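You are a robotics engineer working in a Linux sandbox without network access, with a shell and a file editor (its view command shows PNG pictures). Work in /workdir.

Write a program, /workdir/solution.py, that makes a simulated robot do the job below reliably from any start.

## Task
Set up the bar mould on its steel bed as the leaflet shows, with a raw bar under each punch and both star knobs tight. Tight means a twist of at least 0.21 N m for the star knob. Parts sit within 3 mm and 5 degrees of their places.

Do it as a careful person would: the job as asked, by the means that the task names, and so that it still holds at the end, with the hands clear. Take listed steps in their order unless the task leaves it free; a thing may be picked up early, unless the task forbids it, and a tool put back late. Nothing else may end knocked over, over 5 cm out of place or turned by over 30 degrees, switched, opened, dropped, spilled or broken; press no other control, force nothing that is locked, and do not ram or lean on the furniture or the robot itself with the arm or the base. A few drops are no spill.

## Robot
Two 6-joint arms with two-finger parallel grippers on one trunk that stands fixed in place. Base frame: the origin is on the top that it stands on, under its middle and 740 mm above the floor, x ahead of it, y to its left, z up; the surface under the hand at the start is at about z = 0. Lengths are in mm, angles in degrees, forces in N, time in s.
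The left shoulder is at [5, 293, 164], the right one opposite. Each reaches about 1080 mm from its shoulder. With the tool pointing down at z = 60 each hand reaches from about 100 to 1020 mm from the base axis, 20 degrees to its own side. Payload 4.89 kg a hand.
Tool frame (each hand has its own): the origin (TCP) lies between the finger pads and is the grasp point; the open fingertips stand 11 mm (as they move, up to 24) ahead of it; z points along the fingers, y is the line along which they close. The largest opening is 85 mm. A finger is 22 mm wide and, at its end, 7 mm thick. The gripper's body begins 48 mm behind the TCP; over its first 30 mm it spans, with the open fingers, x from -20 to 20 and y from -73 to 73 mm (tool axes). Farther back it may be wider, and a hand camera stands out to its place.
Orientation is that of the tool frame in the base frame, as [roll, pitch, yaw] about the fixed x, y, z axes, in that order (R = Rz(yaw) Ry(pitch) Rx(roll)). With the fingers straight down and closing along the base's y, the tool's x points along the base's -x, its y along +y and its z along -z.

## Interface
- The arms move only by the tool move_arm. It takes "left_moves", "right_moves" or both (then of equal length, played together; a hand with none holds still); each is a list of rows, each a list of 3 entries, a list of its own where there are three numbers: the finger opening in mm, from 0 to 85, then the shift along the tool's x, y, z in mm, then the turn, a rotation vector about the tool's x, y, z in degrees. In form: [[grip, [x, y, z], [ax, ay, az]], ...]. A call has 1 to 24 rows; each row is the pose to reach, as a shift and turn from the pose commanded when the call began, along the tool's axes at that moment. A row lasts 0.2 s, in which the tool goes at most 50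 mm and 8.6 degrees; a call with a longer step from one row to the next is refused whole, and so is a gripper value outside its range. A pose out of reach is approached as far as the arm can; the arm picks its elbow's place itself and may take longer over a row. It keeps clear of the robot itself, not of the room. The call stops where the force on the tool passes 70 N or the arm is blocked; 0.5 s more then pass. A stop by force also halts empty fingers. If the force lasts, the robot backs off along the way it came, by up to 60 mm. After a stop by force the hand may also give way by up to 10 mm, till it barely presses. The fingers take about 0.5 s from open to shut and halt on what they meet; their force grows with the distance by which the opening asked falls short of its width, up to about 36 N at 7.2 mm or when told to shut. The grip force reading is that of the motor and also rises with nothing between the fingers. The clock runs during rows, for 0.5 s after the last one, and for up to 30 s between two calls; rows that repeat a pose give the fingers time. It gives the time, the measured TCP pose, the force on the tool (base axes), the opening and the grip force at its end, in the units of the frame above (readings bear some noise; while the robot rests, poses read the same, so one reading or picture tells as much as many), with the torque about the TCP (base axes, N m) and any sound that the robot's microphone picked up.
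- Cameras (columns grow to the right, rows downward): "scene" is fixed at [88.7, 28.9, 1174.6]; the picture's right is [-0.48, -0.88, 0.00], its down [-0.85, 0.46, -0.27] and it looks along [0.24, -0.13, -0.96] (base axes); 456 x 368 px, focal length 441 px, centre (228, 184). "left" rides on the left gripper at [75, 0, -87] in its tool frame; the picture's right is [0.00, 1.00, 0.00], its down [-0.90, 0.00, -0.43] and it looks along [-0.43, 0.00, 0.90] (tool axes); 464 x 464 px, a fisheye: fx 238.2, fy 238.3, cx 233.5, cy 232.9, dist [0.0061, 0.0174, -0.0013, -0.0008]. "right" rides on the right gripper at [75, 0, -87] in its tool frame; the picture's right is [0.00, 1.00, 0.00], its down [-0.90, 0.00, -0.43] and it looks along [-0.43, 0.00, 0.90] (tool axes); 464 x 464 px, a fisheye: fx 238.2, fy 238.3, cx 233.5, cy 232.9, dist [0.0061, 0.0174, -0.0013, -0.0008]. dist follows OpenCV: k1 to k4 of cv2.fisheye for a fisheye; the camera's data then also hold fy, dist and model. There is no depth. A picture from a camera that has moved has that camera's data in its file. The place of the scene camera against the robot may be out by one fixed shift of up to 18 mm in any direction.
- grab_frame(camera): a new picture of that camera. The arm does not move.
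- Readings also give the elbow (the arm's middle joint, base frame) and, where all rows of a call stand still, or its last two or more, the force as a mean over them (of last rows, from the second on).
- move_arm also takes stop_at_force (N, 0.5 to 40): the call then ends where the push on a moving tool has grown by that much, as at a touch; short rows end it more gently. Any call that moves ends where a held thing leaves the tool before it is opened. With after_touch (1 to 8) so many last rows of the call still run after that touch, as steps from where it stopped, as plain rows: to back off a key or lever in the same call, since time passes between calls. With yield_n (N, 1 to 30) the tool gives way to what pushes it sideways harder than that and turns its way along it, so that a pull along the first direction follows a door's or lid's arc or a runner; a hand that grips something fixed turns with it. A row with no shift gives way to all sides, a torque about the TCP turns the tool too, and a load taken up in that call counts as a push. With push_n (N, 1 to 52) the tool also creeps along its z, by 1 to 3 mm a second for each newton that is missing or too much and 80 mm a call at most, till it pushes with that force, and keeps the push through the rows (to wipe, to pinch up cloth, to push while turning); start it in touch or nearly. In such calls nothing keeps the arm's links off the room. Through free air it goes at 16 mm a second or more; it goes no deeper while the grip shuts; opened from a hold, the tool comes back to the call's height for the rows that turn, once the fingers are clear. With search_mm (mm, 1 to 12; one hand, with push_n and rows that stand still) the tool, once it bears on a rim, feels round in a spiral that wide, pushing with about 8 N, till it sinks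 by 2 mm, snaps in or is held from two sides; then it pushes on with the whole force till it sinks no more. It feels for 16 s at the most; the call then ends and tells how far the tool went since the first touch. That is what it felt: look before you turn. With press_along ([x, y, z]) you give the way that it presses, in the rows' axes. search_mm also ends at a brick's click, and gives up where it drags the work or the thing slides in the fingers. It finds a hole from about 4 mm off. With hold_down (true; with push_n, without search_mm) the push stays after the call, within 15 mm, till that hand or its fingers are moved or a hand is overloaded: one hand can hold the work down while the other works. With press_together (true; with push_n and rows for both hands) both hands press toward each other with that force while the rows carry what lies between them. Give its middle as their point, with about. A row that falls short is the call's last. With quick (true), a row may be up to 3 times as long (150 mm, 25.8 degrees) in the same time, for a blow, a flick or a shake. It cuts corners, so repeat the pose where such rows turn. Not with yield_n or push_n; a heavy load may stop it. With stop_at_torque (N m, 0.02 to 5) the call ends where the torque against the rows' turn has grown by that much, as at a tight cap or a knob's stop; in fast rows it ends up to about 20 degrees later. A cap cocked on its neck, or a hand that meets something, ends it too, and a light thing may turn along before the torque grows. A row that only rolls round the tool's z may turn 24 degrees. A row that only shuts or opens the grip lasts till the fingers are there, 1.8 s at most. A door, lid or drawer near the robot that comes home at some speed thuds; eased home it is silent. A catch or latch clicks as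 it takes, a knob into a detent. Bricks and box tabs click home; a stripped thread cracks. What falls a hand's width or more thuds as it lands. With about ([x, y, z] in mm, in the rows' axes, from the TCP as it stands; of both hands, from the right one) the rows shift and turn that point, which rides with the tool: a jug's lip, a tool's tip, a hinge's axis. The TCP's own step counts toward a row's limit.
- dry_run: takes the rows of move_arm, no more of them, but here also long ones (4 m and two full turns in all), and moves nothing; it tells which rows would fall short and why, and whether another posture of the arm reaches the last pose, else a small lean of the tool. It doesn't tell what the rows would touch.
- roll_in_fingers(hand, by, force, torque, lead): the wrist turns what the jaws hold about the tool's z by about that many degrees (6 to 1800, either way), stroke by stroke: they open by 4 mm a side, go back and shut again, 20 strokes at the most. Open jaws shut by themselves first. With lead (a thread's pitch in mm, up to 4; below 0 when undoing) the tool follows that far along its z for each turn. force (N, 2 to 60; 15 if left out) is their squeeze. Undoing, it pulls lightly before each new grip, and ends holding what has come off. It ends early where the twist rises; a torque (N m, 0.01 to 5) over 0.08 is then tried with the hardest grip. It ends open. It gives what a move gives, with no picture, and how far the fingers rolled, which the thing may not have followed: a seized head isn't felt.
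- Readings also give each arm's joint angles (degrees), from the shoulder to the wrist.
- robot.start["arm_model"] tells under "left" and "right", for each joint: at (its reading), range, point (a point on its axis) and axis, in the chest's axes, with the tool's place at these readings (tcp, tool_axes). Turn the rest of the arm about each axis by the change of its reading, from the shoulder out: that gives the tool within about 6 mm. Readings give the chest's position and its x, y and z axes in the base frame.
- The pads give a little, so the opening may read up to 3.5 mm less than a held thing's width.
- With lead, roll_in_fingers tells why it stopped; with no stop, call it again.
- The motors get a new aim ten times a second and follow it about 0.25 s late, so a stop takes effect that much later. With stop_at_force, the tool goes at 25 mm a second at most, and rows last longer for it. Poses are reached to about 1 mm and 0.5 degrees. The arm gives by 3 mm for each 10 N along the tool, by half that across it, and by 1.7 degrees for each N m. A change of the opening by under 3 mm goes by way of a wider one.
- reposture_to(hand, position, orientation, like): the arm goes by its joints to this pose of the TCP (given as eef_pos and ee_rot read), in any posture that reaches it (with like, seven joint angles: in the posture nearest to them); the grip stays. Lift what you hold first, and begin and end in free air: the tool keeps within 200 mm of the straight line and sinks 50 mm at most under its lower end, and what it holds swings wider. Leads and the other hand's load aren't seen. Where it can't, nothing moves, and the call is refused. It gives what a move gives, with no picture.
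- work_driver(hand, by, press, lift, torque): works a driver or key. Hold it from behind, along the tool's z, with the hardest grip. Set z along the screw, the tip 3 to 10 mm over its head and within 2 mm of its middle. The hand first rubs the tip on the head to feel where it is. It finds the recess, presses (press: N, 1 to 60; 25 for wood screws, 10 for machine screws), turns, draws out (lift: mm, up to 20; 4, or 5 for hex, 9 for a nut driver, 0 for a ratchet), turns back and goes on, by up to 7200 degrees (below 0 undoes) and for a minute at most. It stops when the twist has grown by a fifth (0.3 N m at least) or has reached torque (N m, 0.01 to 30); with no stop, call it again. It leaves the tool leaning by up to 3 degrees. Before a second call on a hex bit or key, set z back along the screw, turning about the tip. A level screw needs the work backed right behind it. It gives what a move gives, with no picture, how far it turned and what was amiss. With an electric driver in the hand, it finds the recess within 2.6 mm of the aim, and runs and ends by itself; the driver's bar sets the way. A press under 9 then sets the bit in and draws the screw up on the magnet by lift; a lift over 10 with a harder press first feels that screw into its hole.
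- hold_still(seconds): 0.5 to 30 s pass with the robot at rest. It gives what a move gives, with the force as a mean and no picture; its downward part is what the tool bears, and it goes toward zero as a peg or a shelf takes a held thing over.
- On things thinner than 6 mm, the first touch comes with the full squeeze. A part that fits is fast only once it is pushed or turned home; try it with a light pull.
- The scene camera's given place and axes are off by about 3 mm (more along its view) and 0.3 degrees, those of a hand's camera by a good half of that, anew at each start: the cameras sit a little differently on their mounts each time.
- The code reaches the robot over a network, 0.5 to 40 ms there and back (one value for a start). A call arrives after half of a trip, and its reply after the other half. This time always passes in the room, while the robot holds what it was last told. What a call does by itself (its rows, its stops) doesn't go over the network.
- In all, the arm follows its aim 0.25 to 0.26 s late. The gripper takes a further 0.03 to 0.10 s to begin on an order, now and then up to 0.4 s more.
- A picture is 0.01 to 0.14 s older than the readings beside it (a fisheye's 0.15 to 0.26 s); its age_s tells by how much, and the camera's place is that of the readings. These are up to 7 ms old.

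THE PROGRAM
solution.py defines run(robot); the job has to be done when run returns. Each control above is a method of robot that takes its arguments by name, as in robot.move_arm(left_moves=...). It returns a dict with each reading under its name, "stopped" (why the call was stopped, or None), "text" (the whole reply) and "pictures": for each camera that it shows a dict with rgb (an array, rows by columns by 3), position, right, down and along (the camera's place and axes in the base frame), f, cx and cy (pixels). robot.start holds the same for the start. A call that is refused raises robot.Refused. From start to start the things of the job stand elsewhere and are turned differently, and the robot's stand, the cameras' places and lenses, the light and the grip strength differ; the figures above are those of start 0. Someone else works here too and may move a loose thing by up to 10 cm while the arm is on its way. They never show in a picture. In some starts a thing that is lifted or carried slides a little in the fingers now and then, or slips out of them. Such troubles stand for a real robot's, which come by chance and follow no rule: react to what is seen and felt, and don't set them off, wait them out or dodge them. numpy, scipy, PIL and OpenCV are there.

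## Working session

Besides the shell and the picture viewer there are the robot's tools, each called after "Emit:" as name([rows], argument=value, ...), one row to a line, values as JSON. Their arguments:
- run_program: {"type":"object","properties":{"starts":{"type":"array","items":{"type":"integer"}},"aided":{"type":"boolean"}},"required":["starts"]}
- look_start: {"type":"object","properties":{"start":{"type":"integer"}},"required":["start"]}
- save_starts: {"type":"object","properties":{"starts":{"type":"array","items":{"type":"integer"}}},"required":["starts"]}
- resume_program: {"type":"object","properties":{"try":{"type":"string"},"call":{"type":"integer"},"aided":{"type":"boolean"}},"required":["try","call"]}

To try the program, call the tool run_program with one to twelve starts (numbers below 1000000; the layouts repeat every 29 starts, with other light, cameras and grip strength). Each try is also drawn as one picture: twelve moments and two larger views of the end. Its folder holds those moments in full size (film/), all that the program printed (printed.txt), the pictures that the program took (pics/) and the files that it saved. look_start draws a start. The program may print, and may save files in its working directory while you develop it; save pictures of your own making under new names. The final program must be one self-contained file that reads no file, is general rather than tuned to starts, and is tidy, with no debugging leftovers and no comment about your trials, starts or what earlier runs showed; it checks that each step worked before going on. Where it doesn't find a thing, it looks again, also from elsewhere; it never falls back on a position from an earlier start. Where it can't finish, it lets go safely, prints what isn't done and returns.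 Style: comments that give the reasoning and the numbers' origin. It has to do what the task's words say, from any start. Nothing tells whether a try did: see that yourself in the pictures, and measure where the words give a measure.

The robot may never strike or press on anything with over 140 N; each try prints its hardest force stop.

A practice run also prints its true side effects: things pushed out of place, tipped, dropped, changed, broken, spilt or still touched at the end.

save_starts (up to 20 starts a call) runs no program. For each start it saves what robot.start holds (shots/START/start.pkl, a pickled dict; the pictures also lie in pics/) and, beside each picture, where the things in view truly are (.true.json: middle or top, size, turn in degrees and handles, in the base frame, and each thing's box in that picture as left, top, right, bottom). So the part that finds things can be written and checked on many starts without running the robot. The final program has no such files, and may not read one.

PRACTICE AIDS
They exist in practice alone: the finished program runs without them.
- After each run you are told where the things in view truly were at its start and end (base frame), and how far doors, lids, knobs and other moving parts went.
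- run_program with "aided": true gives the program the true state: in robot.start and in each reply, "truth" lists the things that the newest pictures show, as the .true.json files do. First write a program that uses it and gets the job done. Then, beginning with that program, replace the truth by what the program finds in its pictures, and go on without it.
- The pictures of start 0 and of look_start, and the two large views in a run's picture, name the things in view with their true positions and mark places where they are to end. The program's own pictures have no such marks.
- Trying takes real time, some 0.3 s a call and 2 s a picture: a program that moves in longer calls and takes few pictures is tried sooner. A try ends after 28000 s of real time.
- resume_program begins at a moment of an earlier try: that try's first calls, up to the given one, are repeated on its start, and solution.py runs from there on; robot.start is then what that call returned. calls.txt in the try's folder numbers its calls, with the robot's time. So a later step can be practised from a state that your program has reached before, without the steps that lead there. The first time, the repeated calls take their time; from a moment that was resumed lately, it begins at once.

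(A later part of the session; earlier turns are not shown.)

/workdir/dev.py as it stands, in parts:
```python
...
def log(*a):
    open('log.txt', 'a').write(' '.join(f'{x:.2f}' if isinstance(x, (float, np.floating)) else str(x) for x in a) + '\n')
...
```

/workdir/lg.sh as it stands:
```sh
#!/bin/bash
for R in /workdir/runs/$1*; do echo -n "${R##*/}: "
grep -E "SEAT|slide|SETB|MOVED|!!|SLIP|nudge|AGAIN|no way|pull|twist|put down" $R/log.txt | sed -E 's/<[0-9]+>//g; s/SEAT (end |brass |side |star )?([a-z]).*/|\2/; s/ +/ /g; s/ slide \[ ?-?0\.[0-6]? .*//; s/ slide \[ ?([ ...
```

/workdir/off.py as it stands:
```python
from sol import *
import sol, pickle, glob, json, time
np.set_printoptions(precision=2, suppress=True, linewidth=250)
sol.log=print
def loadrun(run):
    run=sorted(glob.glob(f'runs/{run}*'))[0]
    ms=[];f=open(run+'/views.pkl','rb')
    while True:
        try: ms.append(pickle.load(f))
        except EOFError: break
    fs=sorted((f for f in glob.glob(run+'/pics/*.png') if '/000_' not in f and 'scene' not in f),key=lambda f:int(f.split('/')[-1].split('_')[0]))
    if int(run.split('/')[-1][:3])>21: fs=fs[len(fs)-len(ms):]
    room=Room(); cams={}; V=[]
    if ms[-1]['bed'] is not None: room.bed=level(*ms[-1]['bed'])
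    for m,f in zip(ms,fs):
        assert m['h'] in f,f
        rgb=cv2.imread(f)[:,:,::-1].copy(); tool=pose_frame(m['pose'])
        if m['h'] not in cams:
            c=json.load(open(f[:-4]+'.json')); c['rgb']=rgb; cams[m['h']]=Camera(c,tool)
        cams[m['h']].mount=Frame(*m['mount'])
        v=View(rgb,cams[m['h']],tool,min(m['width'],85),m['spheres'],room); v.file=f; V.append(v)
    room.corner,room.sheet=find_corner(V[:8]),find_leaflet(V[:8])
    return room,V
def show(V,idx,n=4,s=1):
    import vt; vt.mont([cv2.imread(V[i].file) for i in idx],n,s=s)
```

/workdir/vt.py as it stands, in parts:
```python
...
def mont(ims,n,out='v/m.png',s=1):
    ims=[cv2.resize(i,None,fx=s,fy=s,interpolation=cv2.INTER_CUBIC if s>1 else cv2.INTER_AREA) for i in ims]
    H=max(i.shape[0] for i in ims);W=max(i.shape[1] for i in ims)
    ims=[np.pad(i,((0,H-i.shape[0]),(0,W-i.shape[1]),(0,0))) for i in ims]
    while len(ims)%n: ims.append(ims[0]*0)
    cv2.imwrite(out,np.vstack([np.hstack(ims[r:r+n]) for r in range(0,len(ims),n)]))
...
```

Emit:
run_program(starts=[13,15,18,19,23,24,26,28,31,39,20,21])

```text
start 13: the program ran to its end; ended at 1170 s after 874 calls; force stops 0; side effects: none; picture: runs/030_start13/film.png
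truly, at the start (base frame, mm): steel mould bed middle [415.0, 45.0, 41.0], turned -90.0 degrees; slotted end block middle [167.0, 355.0, 15.0], turned -3.0 degrees; slotted end block middle [291.0, 387.0, 15.0], turned 172.0 degrees; brass divider middle [374.0, 322.0, 23.0], turned -111.0 degrees; brass divider middle [409.0, 308.0, 23.0], turned -111.0 degrees; brass divider middle [445.0, 295.0, 23.0], turned -111.0 degrees; thick side wall middle [480.0, 281.0, 23.0], turned -111.0 degrees; thick side wall middle [241.0, 244.0, 15.0], turned 87.0 degrees; raw paste bar middle [213.0, -200.0, 6.0], turned -94.0 degrees; wooden punch middle [386.0, -221.0, 16.0], turned -84.0 degrees; raw paste bar middle [252.0, -205.0, 6.0], turned -90.0 degrees; wooden punch middle [468.0, -223.0, 16.0], turned -98.0 degrees; raw paste bar middle [317.0, -273.0, 6.0], turned 103.0 degrees; wooden punch middle [619.0, -246.0, 16.0], turned -171.0 degrees; raw paste bar middle [126.0, -46.0, 6.0], turned 98.0 degrees; wooden punch middle [538.0, -34.0, 16.0], turned 91.0 degrees
truly, at the end (base frame, mm): steel mould bed middle [415.0, 45.0, 41.0], turned -90.0 degrees; slotted end block middle [415.0, -50.0, 29.0], turned -90.0 degrees; slotted end block middle [415.0, 140.0, 29.0], turned 90.0 degrees; brass divider middle [392.0, 45.0, 29.0], turned -90.0 degrees; brass divider middle [438.0, 45.0, 29.0], turned -90.0 degrees; brass divider middle [415.0, 45.0, 29.0], turned -90.0 degrees; thick side wall middle [367.0, 45.0, 29.0], turned -90.0 degrees; thick side wall middle [462.0, 45.0, 29.0], turned 90.0 degrees; wooden punch middle [426.0, 45.0, 42.0], turned -90.0 degrees; wooden punch middle [404.0, 45.0, 42.0], turned -90.0 degrees; wooden punch middle [381.0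, 46.0, 42.0], turned -90.0 degrees; wooden punch middle [449.0, 44.0, 42.0], turned 90.0 degrees; red clamp bar middle [414.0, 45.0, 65.0], turned 90.0 degrees; star knob middle [340.0, 45.0, 82.0], turned 116.0 degrees; star knob middle [490.0, 45.0, 82.0], turned -81.0 degrees
Setback: the fingers missed the end block
Setback: the end block slid in the fingers
The mould is set up and both knobs are tight.

start 15: the program ran to its end; ended at 1121 s after 696 calls; force stops 0; side effects: none; picture: runs/030_start15/film.png
truly, at the start (base frame, mm): steel mould bed middle [445.0, -30.0, 41.0], turned -89.0 degrees; slotted end block middle [222.0, 240.0, 15.0], turned 71.0 degrees; slotted end block middle [287.0, 87.0, 15.0], turned 142.0 degrees; brass divider middle [370.0, 256.0, 23.0], turned -92.0 degrees; brass divider middle [408.0, 254.0, 23.0], turned -92.0 degrees; brass divider middle [446.0, 253.0, 23.0], turned -92.0 degrees; thick side wall middle [484.0, 252.0, 23.0], turned -92.0 degrees; thick side wall middle [522.0, 251.0, 23.0], turned -92.0 degrees; raw paste bar middle [106.0, -281.0, 6.0], turned -53.0 degrees; wooden punch middle [399.0, -276.0, 16.0], turned -94.0 degrees; raw paste bar middle [210.0, -350.0, 6.0], turned -109.0 degrees; wooden punch middle [481.0, -298.0, 16.0], turned -99.0 degrees; raw paste bar middle [276.0, -272.0, 6.0], turned -85.0 degrees; wooden punch middle [628.0, -411.0, 16.0], turned 93.0 degrees; raw paste bar middle [355.0, -285.0, 6.0], turned -91.0 degrees; wooden punch middle [537.0, -321.0, 16.0], turned -86.0 degrees
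truly, at the end (base frame, mm): steel mould bed middle [445.0, -30.0, 41.0], turned -89.0 degrees; slotted end block middle [443.0, 64.0, 29.0], turned 91.0 degrees; slotted end block middle [345.0, 8.0, 24.0], turned -179.0 degrees; brass divider middle [370.0, 256.0, 23.0], turned -92.0 degrees; brass divider middle [408.0, 254.0, 23.0], turned -92.0 degrees; brass divider middle [446.0, 253.0, 23.0], turned -92.0 degrees; thick side wall middle [484.0, 252.0, 23.0], turned -92.0 degrees; thick side wall middle [522.0, 251.0, 23.0], turned -92.0 degrees; raw paste bar middle [106.0, -281.0, 6.0], turned -53.0 degrees; wooden punch middle [399.0, -276.0, 16.0], turned -94.0 degrees; raw paste bar middle [210.0, -350.0, 6.0], turned -109.0 degrees; wooden punch middle [481.0, -298.0, 16.0], turned -99.0 degrees; raw paste bar middle [276.0, -272.0, 6.0], turned -85.0 degrees; wooden punch middle [628.0, -411.0, 16.0], turned 93.0 degrees; raw paste bar middle [355.0, -285.0, 6.0], turned -91.0 degrees; wooden punch middle [537.0, -321.0, 16.0], turned -86.0 degrees
Setback: the end block slipped out of the fingers
Setback: the fingers met something beside the end block
Setback: the fingers missed the end block
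Setback: the fingers missed the end block
Setback: the fingers met something beside the end block
Setback: the end block is not where it was seen
Setback: the fingers missed the end block
Setback: the fingers missed the end block
Setback: the fingers missed the end block
Setback: the fingers missed the end block
Setback: the end block is not where it was seen
Not done: fitting end block, brass divider, brass divider, brass divider, side wall, side wall, raw bar, raw bar, raw bar, raw bar, punch, punch, punch, punch, clamp bar, star knob, star knob
Not done: tightening the star knobs.

start 18: the program ran to its end; ended at 1005 s after 776 calls; force stops 0; side effects: none; picture: runs/030_start18/film.png
truly, at the start (base frame, mm): steel mould bed middle [425.0, -78.0, 41.0], turned -94.0 degrees; slotted end block middle [262.0, 298.0, 15.0], turned 10.0 degrees; slotted end block middle [170.0, 91.0, 15.0], turned 37.0 degrees; brass divider middle [347.0, 232.0, 23.0], turned -77.0 degrees; brass divider middle [384.0, 241.0, 23.0], turned -77.0 degrees; brass divider middle [421.0, 249.0, 23.0], turned -77.0 degrees; thick side wall middle [458.0, 257.0, 23.0], turned -77.0 degrees; thick side wall middle [495.0, 266.0, 23.0], turned -77.0 degrees; raw paste bar middle [213.0, -264.0, 6.0], turned -92.0 degrees; wooden punch middle [386.0, -320.0, 16.0], turned -93.0 degrees; raw paste bar middle [167.0, -277.0, 6.0], turned -90.0 degrees; wooden punch middle [624.0, -388.0, 16.0], turned 65.0 degrees; raw paste bar middle [271.0, -307.0, 6.0], turned -106.0 degrees; wooden punch middle [487.0, -348.0, 16.0], turned 98.0 degrees; raw paste bar middle [344.0, -301.0, 6.0], turned -88.0 degrees; wooden punch middle [543.0, -320.0, 16.0], turned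 -90.0 degrees
truly, at the end (base frame, mm): steel mould bed middle [425.0, -78.0, 41.0], turned -94.0 degrees; slotted end block middle [432.0, 17.0, 29.0], turned 86.0 degrees; slotted end block middle [418.0, -173.0, 29.0], turned -94.0 degrees; brass divider middle [447.0, -79.0, 29.0], turned -94.0 degrees; brass divider middle [424.0, -78.0, 29.0], turned -94.0 degrees; brass divider middle [402.0, -76.0, 29.0], turned -94.0 degrees; thick side wall middle [472.0, -81.0, 29.0], turned -94.0 degrees; thick side wall middle [378.0, -73.0, 29.0], turned -94.0 degrees; raw paste bar middle [458.0, -78.0, 20.0], turned -94.0 degrees; wooden punch middle [436.0, -78.0, 42.0], turned -94.0 degrees; wooden punch middle [391.0, -75.0, 42.0], turned 86.0 degrees; wooden punch middle [459.0, -80.0, 42.0], turned 86.0 degrees; wooden punch middle [413.0, -76.0, 42.0], turned -94.0 degrees; red clamp bar middle [425.0, -78.0, 64.0], turned -94.0 degrees; star knob middle [350.0, -72.0, 82.0], turned -32.0 degrees; star knob middle [499.0, -83.0, 82.0], turned 164.0 degrees
The mould is set up and both knobs are tight.

start 19: the program ran to its end; ended at 1238 s after 932 calls; force stops 0; side effects: none; picture: runs/030_start19/film.png
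truly, at the start (base frame, mm): steel mould bed middle [445.0, -3.0, 41.0], turned -90.0 degrees; slotted end block middle [222.0, 257.0, 15.0], turned -148.0 degrees; slotted end block middle [86.0, 134.0, 15.0], turned -178.0 degrees; brass divider middle [345.0, 231.0, 23.0], turned -86.0 degrees; brass divider middle [383.0, 234.0, 23.0], turned -86.0 degrees; brass divider middle [421.0, 236.0, 23.0], turned -86.0 degrees; thick side wall middle [459.0, 239.0, 23.0], turned -86.0 degrees; thick side wall middle [497.0, 241.0, 23.0], turned -86.0 degrees; raw paste bar middle [201.0, -291.0, 6.0], turned -90.0 degrees; wooden punch middle [120.0, -174.0, 16.0], turned -74.0 degrees; raw paste bar middle [237.0, -385.0, 6.0], turned -88.0 degrees; wooden punch middle [426.0, -222.0, 16.0], turned -105.0 degrees; raw paste bar middle [308.0, -196.0, 6.0], turned -87.0 degrees; wooden punch middle [490.0, -262.0, 16.0], turned -87.0 degrees; raw paste bar middle [368.0, -218.0, 6.0], turned -92.0 degrees; wooden punch middle [533.0, -275.0, 16.0], turned -86.0 degrees
truly, at the end (base frame, mm): steel mould bed middle [444.0, -3.0, 41.0], turned -89.0 degrees; slotted end block middle [446.0, -99.0, 29.0], turned -90.0 degrees; slotted end block middle [444.0, 92.0, 29.0], turned 91.0 degrees; brass divider middle [422.0, -3.0, 29.0], turned -89.0 degrees; brass divider middle [467.0, -4.0, 29.0], turned -89.0 degrees; brass divider middle [444.0, -4.0, 29.0], turned -89.0 degrees; thick side wall middle [492.0, -2.0, 29.0], turned -89.0 degrees; thick side wall middle [397.0, -3.0, 29.0], turned -89.0 degrees; wooden punch middle [455.0, -3.0, 42.0], turned -89.0 degrees; wooden punch middle [433.0, -3.0, 42.0], turned -89.0 degrees; wooden punch middle [410.0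, -4.0, 42.0], turned -89.0 degrees; wooden punch middle [479.0, -2.0, 42.0], turned -89.0 degrees; red clamp bar middle [444.0, -2.0, 64.0], turned -89.0 degrees; star knob middle [519.0, -3.0, 82.0], turned -167.0 degrees; star knob middle [369.0, -4.0, 83.0], turned -101.0 degrees
Setback: the fingers missed the end block
Setback: the end block slipped out of the fingers
The mould is set up and both knobs are tight.

start 23: the program ran to its end; ended at 1200 s after 904 calls; force stops 0; side effects: none; picture: runs/030_start23/film.png
truly, at the start (base frame, mm): steel mould bed middle [375.0, 56.0, 41.0], turned 1.0 degrees; slotted end block middle [99.0, 142.0, 15.0], turned 85.0 degrees; slotted end block middle [249.0, 332.0, 15.0], turned 157.0 degrees; brass divider middle [374.0, 298.0, 23.0], turned -86.0 degrees; brass divider middle [412.0, 301.0, 23.0], turned -86.0 degrees; brass divider middle [450.0, 303.0, 23.0], turned -86.0 degrees; thick side wall middle [488.0, 306.0, 23.0], turned -86.0 degrees; thick side wall middle [526.0, 309.0, 23.0], turned -86.0 degrees; raw paste bar middle [240.0, -173.0, 6.0], turned 105.0 degrees; wooden punch middle [430.0, -101.0, 16.0], turned 179.0 degrees; raw paste bar middle [280.0, -441.0, 6.0], turned -79.0 degrees; wooden punch middle [426.0, -294.0, 16.0], turned 78.0 degrees; raw paste bar middle [299.0, -255.0, 6.0], turned -90.0 degrees; wooden punch middle [495.0, -250.0, 16.0], turned -83.0 degrees; raw paste bar middle [342.0, -271.0, 6.0], turned 84.0 degrees; wooden punch middle [539.0, -255.0, 16.0], turned -90.0 degrees
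truly, at the end (base frame, mm): steel mould bed middle [375.0, 56.0, 41.0], turned 1.0 degrees; slotted end block middle [470.0, 58.0, 29.0], turned 1.0 degrees; slotted end block middle [280.0, 55.0, 29.0], turned -179.0 degrees; brass divider middle [376.0, 56.0, 29.0], turned 1.0 degrees; brass divider middle [375.0, 34.0, 29.0], turned 1.0 degrees; brass divider middle [375.0, 79.0, 29.0], turned 1.0 degrees; thick side wall middle [375.0, 9.0, 29.0], turned 1.0 degrees; thick side wall middle [373.0, 104.0, 29.0], turned 1.0 degrees; wooden punch middle [376.0, 45.0, 42.0], turned -179.0 degrees; wooden punch middle [375.0, 68.0, 42.0], turned 1.0 degrees; wooden punch middle [376.0, 22.0, 42.0], turned 1.0 degrees; wooden punch middle [375.0, 90.0, 42.0], turned 1.0 degrees; red clamp bar middle [375.0, 57.0, 64.0], turned 1.0 degrees; star knob middle [373.0, 131.0, 82.0], turned -150.0 degrees; star knob middle [376.0, -19.0, 82.0], turned 166.0 degrees
Setback: the end block did not go in
Setback: the fingers missed the punch
The mould is set up and both knobs are tight.

start 24: the program ran to its end; ended at 1056 s after 806 calls; force stops 0; side effects: none; picture: runs/030_start24/film.png
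truly, at the start (base frame, mm): steel mould bed middle [396.0, 3.0, 41.0], turned -89.0 degrees; slotted end block middle [230.0, 201.0, 15.0], turned -158.0 degrees; slotted end block middle [114.0, 281.0, 15.0], turned 112.0 degrees; brass divider middle [349.0, 260.0, 23.0], turned -90.0 degrees; brass divider middle [387.0, 260.0, 23.0], turned -90.0 degrees; brass divider middle [425.0, 260.0, 23.0], turned -90.0 degrees; thick side wall middle [595.0, 327.0, 15.0], turned 110.0 degrees; thick side wall middle [533.0, 33.0, 15.0], turned -87.0 degrees; raw paste bar middle [132.0, -23.0, 6.0], turned 124.0 degrees; wooden punch middle [398.0, -293.0, 16.0], turned -93.0 degrees; raw paste bar middle [228.0, -188.0, 6.0], turned -61.0 degrees; wooden punch middle [447.0, -228.0, 16.0], turned -91.0 degrees; raw paste bar middle [309.0, -286.0, 6.0], turned -93.0 degrees; wooden punch middle [488.0, -266.0, 16.0], turned -91.0 degrees; raw paste bar middle [346.0, -255.0, 6.0], turned -90.0 degrees; wooden punch middle [527.0, -243.0, 16.0], turned -88.0 degrees
truly, at the end (base frame, mm): steel mould bed middle [396.0, 3.0, 41.0], turned -89.0 degrees; slotted end block middle [395.0, 99.0, 29.0], turned 91.0 degrees; slotted end block middle [397.0, -92.0, 29.0], turned -89.0 degrees; brass divider middle [373.0, 2.0, 29.0], turned -89.0 degrees; brass divider middle [396.0, 3.0, 29.0], turned -89.0 degrees; brass divider middle [418.0, 4.0, 29.0], turned -89.0 degrees; thick side wall middle [443.0, 4.0, 29.0], turned 91.0 degrees; thick side wall middle [348.0, 3.0, 29.0], turned -89.0 degrees; wooden punch middle [407.0, 4.0, 42.0], turned -89.0 degrees; wooden punch middle [385.0, 4.0, 42.0], turned -89.0 degrees; wooden punch middle [430.0, 5.0, 42.0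], turned -90.0 degrees; wooden punch middle [361.0, 4.0, 42.0], turned -90.0 degrees; red clamp bar middle [396.0, 4.0, 64.0], turned -89.0 degrees; star knob middle [321.0, 2.0, 82.0], turned -175.0 degrees; star knob middle [471.0, 4.0, 82.0], turned -46.0 degrees
The mould is set up and both knobs are tight.

start 26: the program ran to its end; ended at 126 s after 74 calls; force stops 0; side effects: none; picture: runs/030_start26/film.png
truly, at the start (base frame, mm): steel mould bed middle [438.0, 78.0, 41.0], turned -95.0 degrees; slotted end block middle [225.0, 388.0, 15.0], turned 10.0 degrees; slotted end block middle [87.0, 139.0, 15.0], turned 134.0 degrees; brass divider middle [333.0, 364.0, 23.0], turned -104.0 degrees; brass divider middle [370.0, 355.0, 23.0], turned -104.0 degrees; brass divider middle [407.0, 346.0, 23.0], turned -104.0 degrees; thick side wall middle [444.0, 338.0, 23.0], turned -104.0 degrees; thick side wall middle [481.0, 329.0, 23.0], turned -104.0 degrees; raw paste bar middle [206.0, -333.0, 6.0], turned 15.0 degrees; wooden punch middle [397.0, -205.0, 16.0], turned -87.0 degrees; raw paste bar middle [182.0, -91.0, 6.0], turned 82.0 degrees; wooden punch middle [449.0, -228.0, 16.0], turned -91.0 degrees; raw paste bar middle [311.0, -209.0, 6.0], turned -89.0 degrees; wooden punch middle [498.0, -192.0, 16.0], turned -89.0 degrees; raw paste bar middle [349.0, -190.0, 6.0], turned -88.0 degrees; wooden punch middle [539.0, -205.0, 16.0], turned -90.0 degrees
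truly, at the end (base frame, mm): steel mould bed middle [438.0, 78.0, 41.0], turned -95.0 degrees; slotted end block middle [225.0, 388.0, 15.0], turned 10.0 degrees; slotted end block middle [446.0, 173.0, 29.0], turned 85.0 degrees; brass divider middle [333.0, 364.0, 23.0], turned -104.0 degrees; brass divider middle [370.0, 355.0, 23.0], turned -104.0 degrees; brass divider middle [407.0, 346.0, 23.0], turned -104.0 degrees; thick side wall middle [444.0, 338.0, 23.0], turned -104.0 degrees; thick side wall middle [481.0, 329.0, 23.0], turned -104.0 degrees; raw paste bar middle [206.0, -333.0, 6.0], turned 15.0 degrees; wooden punch middle [397.0, -205.0, 16.0], turned -87.0 degrees; raw paste bar middle [182.0, -91.0, 6.0], turned 82.0 degrees; wooden punch middle [449.0, -228.0, 16.0], turned -91.0 degrees; raw paste bar middle [311.0, -209.0, 6.0], turned -89.0 degrees; wooden punch middle [498.0, -192.0, 16.0], turned -89.0 degrees; raw paste bar middle [349.0, -190.0, 6.0], turned -88.0 degrees; wooden punch middle [539.0, -205.0, 16.0], turned -90.0 degrees
Setback: there is no free way for the left arm
Setback: there is no free way for the left arm
Setback: there is no free way for the left arm
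Setback: there is no free way for the left arm
Setback: there is no free way for the left arm
Setback: there is no free way for the left arm
Setback: there is no free way for the left arm
Setback: there is no free way for the left arm
Setback: there is no free way for the left arm
Setback: there is no free way for the left arm
Setback: there is no free way for the left arm
Not done: the hands are not parked.
Not done: fitting end block, end block, brass divider, brass divider, brass divider, side wall, side wall, raw bar, raw bar, raw bar, raw bar, punch, punch, punch, punch, clamp bar, star knob, star knob
Not done: tightening the star knobs.

start 28: the program ran to its end; ended at 1054 s after 811 calls; force stops 0; side effects: none; picture: runs/030_start28/film.png
truly, at the start (base frame, mm): steel mould bed middle [409.0, -68.0, 41.0], turned -87.0 degrees; slotted end block middle [146.0, 39.0, 15.0], turned -37.0 degrees; slotted end block middle [149.0, 198.0, 15.0], turned 42.0 degrees; brass divider middle [357.0, 222.0, 23.0], turned -101.0 degrees; brass divider middle [394.0, 215.0, 23.0], turned -101.0 degrees; brass divider middle [432.0, 207.0, 23.0], turned -101.0 degrees; thick side wall middle [291.0, 203.0, 15.0], turned 96.0 degrees; thick side wall middle [506.0, 192.0, 23.0], turned -101.0 degrees; raw paste bar middle [166.0, -260.0, 6.0], turned 114.0 degrees; wooden punch middle [539.0, -127.0, 16.0], turned -93.0 degrees; raw paste bar middle [234.0, -346.0, 6.0], turned -93.0 degrees; wooden punch middle [603.0, -387.0, 16.0], turned 121.0 degrees; raw paste bar middle [285.0, -315.0, 6.0], turned -87.0 degrees; wooden punch middle [522.0, -339.0, 16.0], turned -88.0 degrees; raw paste bar middle [395.0, -360.0, 6.0], turned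 -90.0 degrees; wooden punch middle [446.0, -355.0, 16.0], turned -94.0 degrees
truly, at the end (base frame, mm): steel mould bed middle [408.0, -68.0, 41.0], turned -87.0 degrees; slotted end block middle [403.0, 27.0, 29.0], turned 93.0 degrees; slotted end block middle [414.0, -164.0, 29.0], turned -87.0 degrees; brass divider middle [431.0, -67.0, 29.0], turned -87.0 degrees; brass divider middle [408.0, -69.0, 29.0], turned -87.0 degrees; brass divider middle [386.0, -70.0, 29.0], turned -87.0 degrees; thick side wall middle [456.0, -65.0, 29.0], turned 93.0 degrees; thick side wall middle [361.0, -70.0, 29.0], turned -87.0 degrees; wooden punch middle [397.0, -70.0, 42.0], turned -87.0 degrees; wooden punch middle [443.0, -67.0, 42.0], turned 93.0 degrees; wooden punch middle [375.0, -70.0, 42.0], turned -87.0 degrees; wooden punch middle [420.0, -69.0, 42.0], turned -87.0 degrees; red clamp bar middle [409.0, -69.0, 64.0], turned 93.0 degrees; star knob middle [483.0, -64.0, 83.0], turned -166.0 degrees; star knob middle [334.0, -72.0, 82.0], turned -24.0 degrees
Setback: the fingers missed the star knob
The mould is set up and both knobs are tight.

start 31: the program ran to its end; ended at 892 s after 601 calls; force stops 0; side effects: mould end1 is still touched; picture: runs/030_start31/film.png
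truly, at the start (base frame, mm): steel mould bed middle [391.0, 28.0, 41.0], turned -90.0 degrees; slotted end block middle [42.0, 277.0, 15.0], turned 1.0 degrees; slotted end block middle [172.0, 244.0, 15.0], turned -171.0 degrees; brass divider middle [287.0, 318.0, 23.0], turned -100.0 degrees; brass divider middle [325.0, 311.0, 23.0], turned -100.0 degrees; brass divider middle [362.0, 304.0, 23.0], turned -100.0 degrees; thick side wall middle [400.0, 298.0, 23.0], turned -100.0 degrees; thick side wall middle [522.0, 350.0, 15.0], turned 89.0 degrees; raw paste bar middle [140.0, -100.0, 6.0], turned -82.0 degrees; wooden punch middle [351.0, -250.0, 16.0], turned -95.0 degrees; raw paste bar middle [199.0, -232.0, 6.0], turned -96.0 degrees; wooden punch middle [401.0, -268.0, 16.0], turned -88.0 degrees; raw paste bar middle [252.0, -287.0, 6.0], turned -87.0 degrees; wooden punch middle [452.0, -266.0, 16.0], turned -92.0 degrees; raw paste bar middle [307.0, -218.0, 6.0], turned -90.0 degrees; wooden punch middle [600.0, -328.0, 16.0], turned -11.0 degrees
truly, at the end (base frame, mm): steel mould bed middle [391.0, 28.0, 41.0], turned -90.0 degrees; slotted end block middle [384.0, -67.0, 99.0], turned -90.0 degrees; slotted end block middle [391.0, 123.0, 29.0], turned 90.0 degrees; brass divider middle [287.0, 318.0, 23.0], turned -100.0 degrees; brass divider middle [325.0, 311.0, 23.0], turned -100.0 degrees; brass divider middle [362.0, 304.0, 23.0], turned -100.0 degrees; thick side wall middle [400.0, 298.0, 23.0], turned -100.0 degrees; thick side wall middle [522.0, 350.0, 15.0], turned 89.0 degrees; raw paste bar middle [140.0, -100.0, 6.0], turned -82.0 degrees; wooden punch middle [351.0, -250.0, 16.0], turned -95.0 degrees; raw paste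 bar middle [199.0, -232.0, 6.0], turned -96.0 degrees; wooden punch middle [401.0, -268.0, 16.0], turned -88.0 degrees; raw paste bar middle [252.0, -287.0, 6.0], turned -87.0 degrees; wooden punch middle [452.0, -266.0, 16.0], turned -92.0 degrees; raw paste bar middle [307.0, -218.0, 6.0], turned -90.0 degrees; wooden punch middle [600.0, -328.0, 16.0], turned -11.0 degrees
Setback: the fingers missed the end block
Setback: the fingers missed the end block
Setback: the fingers missed the end block
Setback: the fingers missed the end block
Setback: the fingers missed the end block
Setback: the fingers missed the end block
Setback: the end block slid in the fingers
Setback: there is no free place for the end block
Setback: there is no free place for the end block
Setback: there is no free place for the end block
Setback: there is no free place for the end block
Not done: the hands are not parked.
Not done: fitting end block, brass divider, brass divider, brass divider, side wall, side wall, raw bar, raw bar, raw bar, raw bar, punch, punch, punch, punch, clamp bar, star knob, star knob
Not done: tightening the star knobs.

start 39: the program ran to its end; ended at 5578 s after 4488 calls; force stops 0; side effects: none; picture: runs/030_start39/film.png
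truly, at the start (base frame, mm): steel mould bed middle [352.0, -77.0, 41.0], turned -90.0 degrees; slotted end block middle [109.0, 224.0, 15.0], turned -156.0 degrees; slotted end block middle [198.0, 164.0, 15.0], turned -5.0 degrees; brass divider middle [327.0, 207.0, 23.0], turned -62.0 degrees; brass divider middle [360.0, 225.0, 23.0], turned -62.0 degrees; brass divider middle [394.0, 243.0, 23.0], turned -62.0 degrees; thick side wall middle [427.0, 261.0, 23.0], turned -62.0 degrees; thick side wall middle [461.0, 279.0, 23.0], turned -62.0 degrees; raw paste bar middle [148.0, -304.0, 6.0], turned -90.0 degrees; wooden punch middle [484.0, -124.0, 16.0], turned -92.0 degrees; raw paste bar middle [213.0, -289.0, 6.0], turned -74.0 degrees; wooden punch middle [364.0, -346.0, 16.0], turned -83.0 degrees; raw paste bar middle [59.0, -188.0, 6.0], turned 135.0 degrees; wooden punch middle [433.0, -314.0, 16.0], turned -80.0 degrees; raw paste bar middle [289.0, -400.0, 6.0], turned 79.0 degrees; wooden punch middle [485.0, -317.0, 16.0], turned -91.0 degrees
truly, at the end (base frame, mm): steel mould bed middle [350.0, -77.0, 41.0], turned -90.0 degrees; slotted end block middle [350.0, -172.0, 29.0], turned -89.0 degrees; slotted end block middle [349.0, 18.0, 29.0], turned 90.0 degrees; brass divider middle [349.0, -77.0, 29.0], turned -90.0 degrees; brass divider middle [371.0, -77.0, 29.0], turned -90.0 degrees; brass divider middle [326.0, -76.0, 29.0], turned -90.0 degrees; thick side wall middle [397.0, -75.0, 29.0], turned -90.0 degrees; thick side wall middle [302.0, -76.0, 29.0], turned -90.0 degrees; wooden punch middle [315.0, -76.0, 42.0], turned -90.0 degrees; wooden punch middle [337.0, -77.0, 42.0], turned -90.0 degrees; wooden punch middle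 [382.0, -76.0, 42.0], turned -90.0 degrees; wooden punch middle [360.0, -77.0, 42.0], turned -90.0 degrees; red clamp bar middle [350.0, -76.0, 64.0], turned -90.0 degrees; star knob middle [425.0, -76.0, 82.0], turned 104.0 degrees; star knob middle [275.0, -77.0, 83.0], turned -151.0 degrees
Setback: the star knobs did not get tight
Setback: the star knobs did not get tight
Setback: the star knobs did not get tight
Setback: the star knobs did not get tight
Setback: the star knobs did not get tight
The mould is set up and both knobs are tight.

start 20: the program ran to its end; ended at 1232 s after 938 calls; force stops 0; side effects: none; picture: runs/030_start20/film.png
truly, at the start (base frame, mm): steel mould bed middle [408.0, -88.0, 41.0], turned -92.0 degrees; slotted end block middle [210.0, 159.0, 15.0], turned 51.0 degrees; slotted end block middle [337.0, 360.0, 15.0], turned -91.0 degrees; brass divider middle [318.0, 138.0, 23.0], turned -90.0 degrees; brass divider middle [356.0, 137.0, 23.0], turned -90.0 degrees; brass divider middle [394.0, 137.0, 23.0], turned -90.0 degrees; thick side wall middle [432.0, 137.0, 23.0], turned -90.0 degrees; thick side wall middle [470.0, 136.0, 23.0], turned -90.0 degrees; raw paste bar middle [48.0, -129.0, 6.0], turned 45.0 degrees; wooden punch middle [396.0, -319.0, 16.0], turned -98.0 degrees; raw paste bar middle [224.0, -204.0, 6.0], turned 116.0 degrees; wooden punch middle [448.0, -338.0, 16.0], turned -89.0 degrees; raw paste bar middle [288.0, -463.0, 6.0], turned 26.0 degrees; wooden punch middle [502.0, -333.0, 16.0], turned -90.0 degrees; raw paste bar middle [342.0, -319.0, 6.0], turned -94.0 degrees; wooden punch middle [539.0, -305.0, 16.0], turned -90.0 degrees
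truly, at the end (base frame, mm): steel mould bed middle [407.0, -89.0, 41.0], turned -92.0 degrees; slotted end block middle [405.0, -184.0, 29.0], turned -92.0 degrees; slotted end block middle [410.0, 7.0, 29.0], turned 88.0 degrees; brass divider middle [430.0, -90.0, 29.0], turned -92.0 degrees; brass divider middle [385.0, -89.0, 29.0], turned -92.0 degrees; brass divider middle [407.0, -88.0, 29.0], turned -92.0 degrees; thick side wall middle [455.0, -89.0, 29.0], turned -92.0 degrees; thick side wall middle [360.0, -86.0, 29.0], turned -92.0 degrees; wooden punch middle [396.0, -88.0, 42.0], turned -92.0 degrees; wooden punch middle [419.0, -90.0, 42.0], turned -92.0 degrees; wooden punch middle [373.0, -88.0, 42.0], turned -92.0 degrees; wooden punch middle [442.0, -89.0, 42.0], turned -92.0 degrees; red clamp bar middle [407.0, -90.0, 64.0], turned 88.0 degrees; star knob middle [332.0, -87.0, 82.0], turned -132.0 degrees; star knob middle [482.0, -91.0, 83.0], turned -72.0 degrees
Setback: the brass divider slipped out of the fingers
Setback: the fingers missed the star knob
Setback: the star knob needs another grip
The mould is set up and both knobs are tight.

start 21: the program ran to its end; ended at 1068 s after 827 calls; force stops 0; side effects: none; picture: runs/030_start21/film.png
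truly, at the start (base frame, mm): steel mould bed middle [407.0, 72.0, 41.0], turned 86.0 degrees; slotted end block middle [168.0, 122.0, 15.0], turned 146.0 degrees; slotted end block middle [271.0, 302.0, 15.0], turned 0.0 degrees; brass divider middle [351.0, 339.0, 23.0], turned -93.0 degrees; brass divider middle [389.0, 337.0, 23.0], turned -93.0 degrees; brass divider middle [427.0, 336.0, 23.0], turned -93.0 degrees; thick side wall middle [311.0, 383.0, 15.0], turned -91.0 degrees; thick side wall middle [597.0, 397.0, 15.0], turned 118.0 degrees; raw paste bar middle [188.0, -222.0, 6.0], turned -84.0 degrees; wooden punch middle [391.0, -198.0, 16.0], turned -87.0 degrees; raw paste bar middle [245.0, -255.0, 6.0], turned -84.0 degrees; wooden punch middle [453.0, -313.0, 16.0], turned -89.0 degrees; raw paste bar middle [114.0, -104.0, 6.0], turned -87.0 degrees; wooden punch middle [497.0, -179.0, 16.0], turned -92.0 degrees; raw paste bar middle [349.0, -242.0, 6.0], turned 89.0 degrees; wooden punch middle [627.0, -284.0, 16.0], turned -97.0 degrees
truly, at the end (base frame, mm): steel mould bed middle [407.0, 71.0, 41.0], turned 86.0 degrees; slotted end block middle [413.0, 166.0, 29.0], turned 86.0 degrees; slotted end block middle [400.0, -24.0, 29.0], turned -94.0 degrees; brass divider middle [407.0, 71.0, 29.0], turned -94.0 degrees; brass divider middle [429.0, 70.0, 29.0], turned -94.0 degrees; brass divider middle [384.0, 73.0, 29.0], turned -94.0 degrees; thick side wall middle [454.0, 67.0, 29.0], turned -94.0 degrees; thick side wall middle [359.0, 75.0, 29.0], turned 86.0 degrees; raw paste bar middle [373.0, 74.0, 20.0], turned -94.0 degrees; wooden punch middle [441.0, 70.0, 42.0], turned -94.0 degrees; raw paste bar middle [396.0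, 72.0, 20.0], turned -94.0 degrees; wooden punch middle [396.0, 72.0, 42.0], turned -94.0 degrees; raw paste bar middle [418.0, 71.0, 20.0], turned -94.0 degrees; wooden punch middle [373.0, 74.0, 42.0], turned -94.0 degrees; raw paste bar middle [440.0, 69.0, 20.0], turned 86.0 degrees; wooden punch middle [418.0, 71.0, 42.0], turned -94.0 degrees
Setback: the fingers missed the end block
Setback: no side wall was found within reach
The mould is set up and both knobs are tight.
```

```bash
cd /workdir && ./lg.sh 030 | cut -c1-700
```

```text
030_start13: |b|b ! fingers missed the end block|b -5. ! end block slid in the fingers putdown|b|d|d|d|w|w|r|r|r|r|p|p|p|p 1.2|c|k p-9.|k p-9.3|t t144:0.23 t48:0.42 t40:0.38 t24:0.41SEAT DONE 1170.50 1045
030_start15: |b SLIP 109 -> [398. -24. 157.] 2.50 stopped in row 10  ! end block slipped out of the fingers|b ! fingers met something beside the end block|b ! fingers missed the end block|b|b ! fingers missed the end block|b ! fingers met something beside the end block|b ! end block is not where it was seen|b ! fingers missed the end block|b ! fingers missed the end block|b ! fingers missed the end block|b ! fingers missed the end block|b ! end block is not where it was seenSEAT DONE 1121.20 876
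030_start18: |b|b|d|d|d|w 1.2|w|r|r|r 1.2|r|p|p|p|p|c|k p-7.3|k p-7.8|t t152:-0.01 t152:0.07 t144:0.25 t64:0.39 t8:0.45 t8:0.45SEAT DONE 1005.40 1021
030_start19: |b ! fingers missed the end block|b SLIP 109 -> [332. 142. 134.] 2.90 stopped in row 12  ! end block slipped out of the fingers|b|b|d|d -1.4|d|w 1.4|w|r|r|r|r|p|p|p|p|c -1.8|k p-12.6|k p-7.6|t t152:0.09 t112:0.44 t56:0.42 t24:0.69 t32:0.44 t8:0.39SEAT DONE 1237.60 1148
030_start20: |b|b|d|d SLIP 49 -> [354. 122. 123.] 2.40 stopped in row 8 ( ! brass divider slipped out of the fingers|d|d|w 1.4|w|r|r|r|r -2.4|p|p|p|p|c|k p-10.6|k ! fingers missed the star knob|k ! star knob needs another grip putdown|k p-10.7|t t152:0.09 t152:0.10 t72:0.44 t88:0.41 t32:0.71 t32:0.38SEAT DONE 1232.20 1166
030_start21: |b|b ! fingers missed the end block|b|d|d|d|w|wSETBACK no side wall was found within reach|w|r|r|r|r|p|p|p|p|c|k p-8.2|k p-9.|t t152:0.04 t144:0.22 t96:0.42 t32:0.55 t32:0.43 t32:0.58SEAT DONE 1067.70 1043
030_start23: |b -2.4 ! end block did not go in putdown|b|b -2.2|d|d|d|w -1.2|w -1.|r|r|r|r|p|p|p ! fingers missed the punch|p|p 1.|c|k p-8.8|k p-10.7|t t152:0.07 t144:0.15 t80:0.45 t32:0.47 t24:0.49 t32:0.40SEAT DONE 1199.50 1117
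030_start24: |b|b|d|d|d|w|w|r|r|r|r|p|p|p|p|c|k p-9.2|k p-11.|t t152:0.05 t144:0.30 t96:0.38 t24:0.45 t40:0.44 t144:0.28 t32:0.40 t24:0.45SEAT DONE 1056.00 1014
030_start26: |b 1. no way [386. 179.7 88.5 179.7 -0.2 -5.2] [398. 81.44 159. 180. 0. -5.2 ] [-inf, (30.0)] !re is no free way for the left arm no way [386.3 179.45 138.45 179.7 -0.2 -5.2 ] [430. 300. 520. 180. 0. 180.] [-inf, (30.0)] !re is no free way for the left arm no way [386.37 179.37 139.9 179.7 -0.2 -5.2 ] [430. 300. 520. 180. 0. 180.] [-inf, (30.0)] !re is no free way for the left arm no way [386.38 179.15 139.9 179.7 -0.2 -5.2 ] [430. 300. 520. 180. 0. 180.] [-inf, (30.0)] !re is no free way for the left arm no way [386.36 179.02 140.1 179.7 -0.2 -5.2 ] [430. 300. 520. 180. 0. 180.] [-inf, (30.0)] !re is no free way for the left arm no way [386.36 179.02 140.1 179.7 -0.2 -5.2 ] [43
030_start28: |b|b|d|d|d|w|w|r|r|r|r|p|p|p -1.2|p|c|k p-10.4|k ! fingers missed the star knob|k p-8.9|t t152:0.06 t152:0.16 t104:0.47 t48:0.41 t24:0.53 t24:0.45SEAT DONE 1054.50 1031
030_start31: |b|b ! fingers missed the end block|b ! fingers missed the end block|b ! fingers missed the end block|b ! fingers missed the end block|b ! fingers missed the end block|b ! fingers missed the end block|b -3.6 ! end block slid in the fingers !re is no free place for the end blockSEAT DONE 892.40 715
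030_start39: |b|b|d|d|d|w|w|r|r|r|r|p|p|p|p|c|k p-10.|k p-9.7|t t152:0.00 t144:0.15 t144:0.21 t40:0.38 t40:0.38 t136:0.40 t136:0.44 t144:0.26 t144:0.19 t24:0.39 t24:0.40 t144:0.31 t144:0.28 t144:0.24 t144:0.22 t144:0.26 t144:0.26 t144:0.25 t64:0.38 t24:0.38 t24:0.38 t64:0.39 t144:0.23 t24:0.39 t144:0.22 t136:0.40 t64:0.39 t144:0.16 t96:0.40 t144:0.30 ! star knobs did not get tight|t t144:0.30 t144:0.24 t144:0.26 t144:0.21 t144:0.30 t144:0.25 t96:0.41 t96:0.42 t136:0.38 t24:0.38 t144:0.21 t144:0.27 t64:0.38 t144:0.25 t144:0.23 t96:0.40 t144:0.25 t96:0.41 t136:0.38 t144:0.21 t144:0.26 t144:0.33 t144:0.24 t64:0.38 t128:0.43 t24:0.41 t24:0.41 t144:0.23 t144:0.23 t136:0.38 ! star knobs did not ge
```

```bash
cd /workdir && grep -m2 closed runs/030_start39/log.txt; sed -n '/SEAT tighten/,$p' runs/030_start39/log.txt | python3 -c "
import sys,re
n=0
for l in sys.stdin:
    if 'screw' in l:
        v=re.findall(r'-?\d+\.?\d*',l); print(f'{float(v[-2]):.2f}/{float(v[-1]):.1f}',end=' ')
    if 'twist' in l:
        print(); n+=1
        if n>13: break
"; echo; sed -n '/SEAT tighten/,$p' runs/030_start24/log.txt | python3 -c "
import sys,re
n=0
for l in sys.stdin:
    if 'screw' in l:
        v=re.findall(r'-?\d+\.?\d*',l); print(f'{float(v[-2]):.2f}/{float(v[-1]):.1f}',end=' ')
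    if 'twist' in l:
        print(); n+=1
"; for s in 13 18 19 20 21 23 24 28; do grep -m1 closed runs/030_start$s/log.txt | cut -c1-22; done | tr '\n' ' '; echo; sed -E 's/ +/ /g' runs/030_start31/log.txt | grep -E "grip |closed|held|slide|SETB" | cut -c1-140 | sed -n 5,36p;  sed -E 's/ +/ /g' runs/030_start23/log.txt | grep -m1 -B21 "did not go in" | cut -c1-110
```

```text
  closed 24.20 22.1 [ 0.47 -0.94  0.07 -0.2  -0.2   0.2 ]
  closed 23.90 21.6 [-0.6   0.63 -0.23  0.1  -0.1  -0.09]
0.02/32.9 0.03/32.9 0.03/32.9 0.04/32.9 0.04/32.9 0.03/32.9 0.01/32.9 0.05/32.9 0.06/32.9 0.00/32.9 
0.05/32.3 0.04/32.3 0.03/32.3 0.02/32.3 0.07/32.3 0.02/32.3 0.01/31.8 0.11/31.8 0.13/31.8 0.15/31.8 
0.07/32.9 0.11/32.9 0.09/32.9 0.07/32.9 0.08/32.9 0.17/32.9 0.16/32.9 0.15/32.9 0.22/32.9 0.21/32.9 0.26/32.9 0.19/32.9 0.21/32.9 
0.14/32.8 0.04/31.7 0.37/31.7 0.38/31.7 
0.13/32.4 0.04/31.4 0.32/31.1 0.38/31.4 
0.15/32.9 0.05/31.5 0.31/32.7 0.20/32.7 0.11/32.6 0.33/32.6 0.26/32.8 0.18/32.8 0.05/31.8 0.28/32.9 0.24/32.9 0.09/32.3 0.40/32.3 
0.15/32.9 0.01/31.8 0.37/32.4 0.25/33.2 0.15/33.2 0.02/31.6 0.29/33.1 0.12/33.1 0.37/31.7 0.34/32.6 0.15/32.8 0.11/32.8 0.44/32.1 
-0.02/32.7 0.28/31.8 0.33/33.0 0.21/33.0 0.10/32.5 0.32/32.5 0.18/32.9 0.09/32.9 0.31/31.8 0.17/32.9 0.25/32.9 0.14/32.5 0.10/31.6 0.26/32.9 
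0.14/32.7 0.00/31.5 0.33/32.7 0.13/32.7 0.09/32.4 0.29/32.4 0.23/32.9 0.10/32.9 0.33/31.9 0.29/32.7 0.20/32.7 0.05/32.5 0.30/32.5 0.19/32.7 
0.08/32.7 0.39/31.6 
0.11/32.4 0.40/32.4 
0.19/32.8 0.05/32.1 0.30/33.0 0.26/33.0 0.10/32.3 0.35/32.3 0.23/32.9 0.15/32.9 0.07/32.0 0.30/32.9 0.23/32.9 0.11/32.9 0.37/31.9 0.31/32.8 
0.13/32.4 -0.13/31.9 0.31/32.8 0.22/32.8 -0.02/32.2 0.33/32.2 0.26/32.5 0.14/32.5 0.03/32.1 0.31/32.7 0.20/32.7 0.12/32.5 0.32/32.5 0.28/32.9 
0.11/32.8 0.37/32.3 0.32/32.9 0.21/32.9 0.08/32.3 0.28/32.3 0.24/32.8 0.15/32.8 0.01/31.8 0.29/32.9 0.25/32.9 0.06/32.4 0.34/32.4 0.24/33.0 

0.03/32.7 0.05/32.7 0.04/32.7 0.05/32.7 0.05/32.7 0.04/32.7 0.07/32.7 0.06/32.7 0.03/32.7 0.05/32.7 
0.05/32.9 0.01/32.9 0.09/32.9 0.05/32.9 0.14/32.9 0.13/32.9 0.13/32.9 0.23/32.9 0.21/32.9 0.23/32.9 0.11/32.3 0.29/31.7 0.30/31.7 
0.13/32.7 0.20/32.7 0.23/32.7 0.14/32.7 0.30/32.7 0.26/32.7 0.12/32.5 0.20/31.6 0.37/30.8 0.37/30.8 0.38/30.8 
0.11/32.9 0.45/31.8 
0.19/32.6 0.07/31.6 0.35/31.6 0.44/31.6 
0.18/32.6 0.01/31.6 0.37/32.9 0.19/32.9 0.09/32.3 0.31/32.3 0.28/32.7 0.13/32.7 0.08/31.9 0.35/32.9 0.25/32.9 0.11/32.3 0.37/32.3 0.28/33.0 
0.14/32.9 0.02/31.6 0.40/32.4 
0.16/32.4 0.17/31.6 0.45/31.9 
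  closed 24.20 32.0 [    closed 24.00 44.2 [    closed 0.00 30.2 [-0   closed 24.10 39.4 [-   closed 24.40 40.1 [    closed 24.00 31.3 [-   closed 24.20 26.3 [    closed 23.90 33.3 [- 
 grip right [45. 0. 4.13] [ 42.76 240.71 34.13 180. 0. 270.52] 36 146.00
 closed 23.70 35.3 [-0.86 -0.41 0.87 0.1 0.1 -0.12]
<22> held [-6.6 6.4]
SETBACK the fingers missed the end block
 grip right [12.07 0. 6.4 ] [ 41.96 273.89 36.4 180. 30. 270.34] 36 213.20
 closed 24.30 34.6 [-0.16 0.01 -1. 0. -0.2 -0.04]
<32> held [8.4 3.8]
SETBACK the fingers missed the end block
 grip right [45. 0. 4.13] [ 42.21 241.53 34.13 180. 0. 270.19] 36 331.80
 closed 24.10 34.7 [-0.31 -0.13 1.37 -0.2 -0.1 -0.09]
<53> held [-6.4 6. ]
SETBACK the fingers missed the end block
 grip right [-12.07 0. 6.4 ] [ 41.62 273.26 36.4 180. 30. 270.3 ] 36 452.90
 closed 24.00 35.0 [-0.52 -0.26 0.9 0. 0.2 -0.2 ]
<74> held [7.8 4.4]
SETBACK the fingers missed the end block
 grip right [45. 0. 4.13] [ 41.76 242.17 34.13 180. 0. 270.25] 36 575.10
 closed 23.80 34.4 [-0.56 -1.17 -0.93 0. -0. -0.05]
<95> held [ -7.6 -13.8]
SETBACK the fingers missed the end block
 grip right [-12.07 0. 6.4 ] [ 41.27 273.45 36.4 180. 30. 270.33] 36 695.80
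 closed 24.30 34.6 [ 0.23 0.45 -0.7 0.1 0.1 -0.13]
<116> held [8. 4.2]
SETBACK the fingers missed the end block
 grip left [-45.51 0. 11.56] [ 41.47 230.93 41.56 180. -40. 90.09] 36 868.00
 closed 23.80 34.6 [-0.37 0.67 0.54 0. 0. -0.09]
<140> held [-0.4 0.2]
<142> slide [-3.6 2.2] 24.30
SETBACK the end block slid in the fingers
SETBACK there is no free place for the end block
 grip right [15. -0. 4.13] [ 83.37 143.48 34.13 180. -0. 355.5 ] 36 101.50
 closed 24.00 31.3 [-0.17 -1.18 -0.33 -0. 0. 0.2 ]
<17> held [ 0.4 -0. ]
<18> bed [-0.24 -0.07 0. ] 0.03 [1. 1. 1. 0.97]
<19> slide [-2.4 0. ] 24.00
 lined [ 0.01 0.25 21.46 -0.07 0.11 -0.28]
 insert 13.76 True
 lined [ 0.21 -0.35 20.06 -0.07 -0.39 0.12]
 insert 12.56 True
 lined [ 0.41 -0.37 20.36 0.13 -0.39 0.02]
 insert 15.16 True
 lined [-0.39 -0.23 21.26 -0.27 0.01 0.02]
 insert 14.56 True
 lined [ 0.02 -0.45 20.76 0.23 -0.19 0.02]
 insert 11.76 True
 lined [-0. 0.55 20.96 -0.37 -0.19 0.02]
 insert 15.26 True
 lined [-0.19 0.02 21.16 0.23 0.11 0.02]
 insert 15.16 True
 lined [ 0.41 -0.71 21.46 0.23 0.11 0.02]
 insert 12.76 True
SETBACK the end block did not go in
```

```bash
cd /workdir && sed -E 's/ +/ /g' runs/030_start15/log.txt | grep -E "SLIP|stock end|grip |SETB|SEAT" | cut -c1-170 | head -24; python3 - <<'EOF'
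from off import *
import vt,re
room,V=loadrun('030_start15')
t=open('runs/030_start15/log.txt').read()
n=[int(x) for x in re.findall(r'<(\d+)>  (?:sight end|bed)',t)]
print(n)
vt.mont([cv2.imread(V[i].file) for i in (n[1],n[2],n[5])],3)
EOF
```

```text
stock end block [(220, 239, 30, 161, 0.61), (286, 87, 30, 52, 0.53)]
SEAT end block 74.50 83 12
 grip left [15. -0. 4.13] [277.74 74.99 34.13 180. -0. 51.64] 36 85.00
 SLIP 109 -> [398. -24. 157.] 2.50 stopped in row 10 
SETBACK the end block slipped out of the fingers
<18><19><20><21><22><23><24><25>stock end block [(221, 239, 30, 161, 0.59), (344, 14, 30, 21, 0.47)]
SEAT end block 128.00 133 21
 grip left [-30. 0. 4.13] [316.91 3.18 34.13 180. 0. 23.17] 36 145.00
SETBACK the fingers met something beside the end block
<27><28><29><30><31><32><33><34><35><36><37><38><39><40><41><42><43>stock end block [(222, 239, 30, 161, 0.59), (343, 15, 30, 23, 0.5)]
SEAT end block 231.70 226 31
 grip right [-30. 0. 4.13] [319.17 3.2 34.13 180. 0. 384.56] 36 253.10
SETBACK the fingers missed the end block
<46><47><48><49><50><51><52><53><54><55><56><57><58><59><60><61><62>stock end block [(221, 239, 30, 161, 0.62), (346, 9, 30, 20, 0.49)]
SEAT end block 344.60 323 44
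 grip left [-60. 0. 4.13] [278.63 219.8 34.13 180. -0. 160.6 ] 36 361.30
SEAT end block 383.10 352 45
 grip left [-45. 0. 12.71] [300.63 -2.91 36.71 180. 0. 21.88] 42 393.60
SETBACK the fingers missed the end block
<70><71><72><73><74><75><76><77>stock end block [(342, 15, 30, 23, 0.44)]
SEAT end block 436.40 395 54
 grip right [-30. 0. 4.13] [316.01 0.08 34.13 180. -0. 381.28] 36 455.00
SETBACK the fingers met something beside the end block
<79><80><81><82><83><84><85><86><87><88><89><90><91><92><93><94><95>stock end block [(344, 9, 30, 20, 0.46)]
[16, 26, 44, 63, 65, 67, 68, 78, 96, 114, 133, 152, 171, 190]
```

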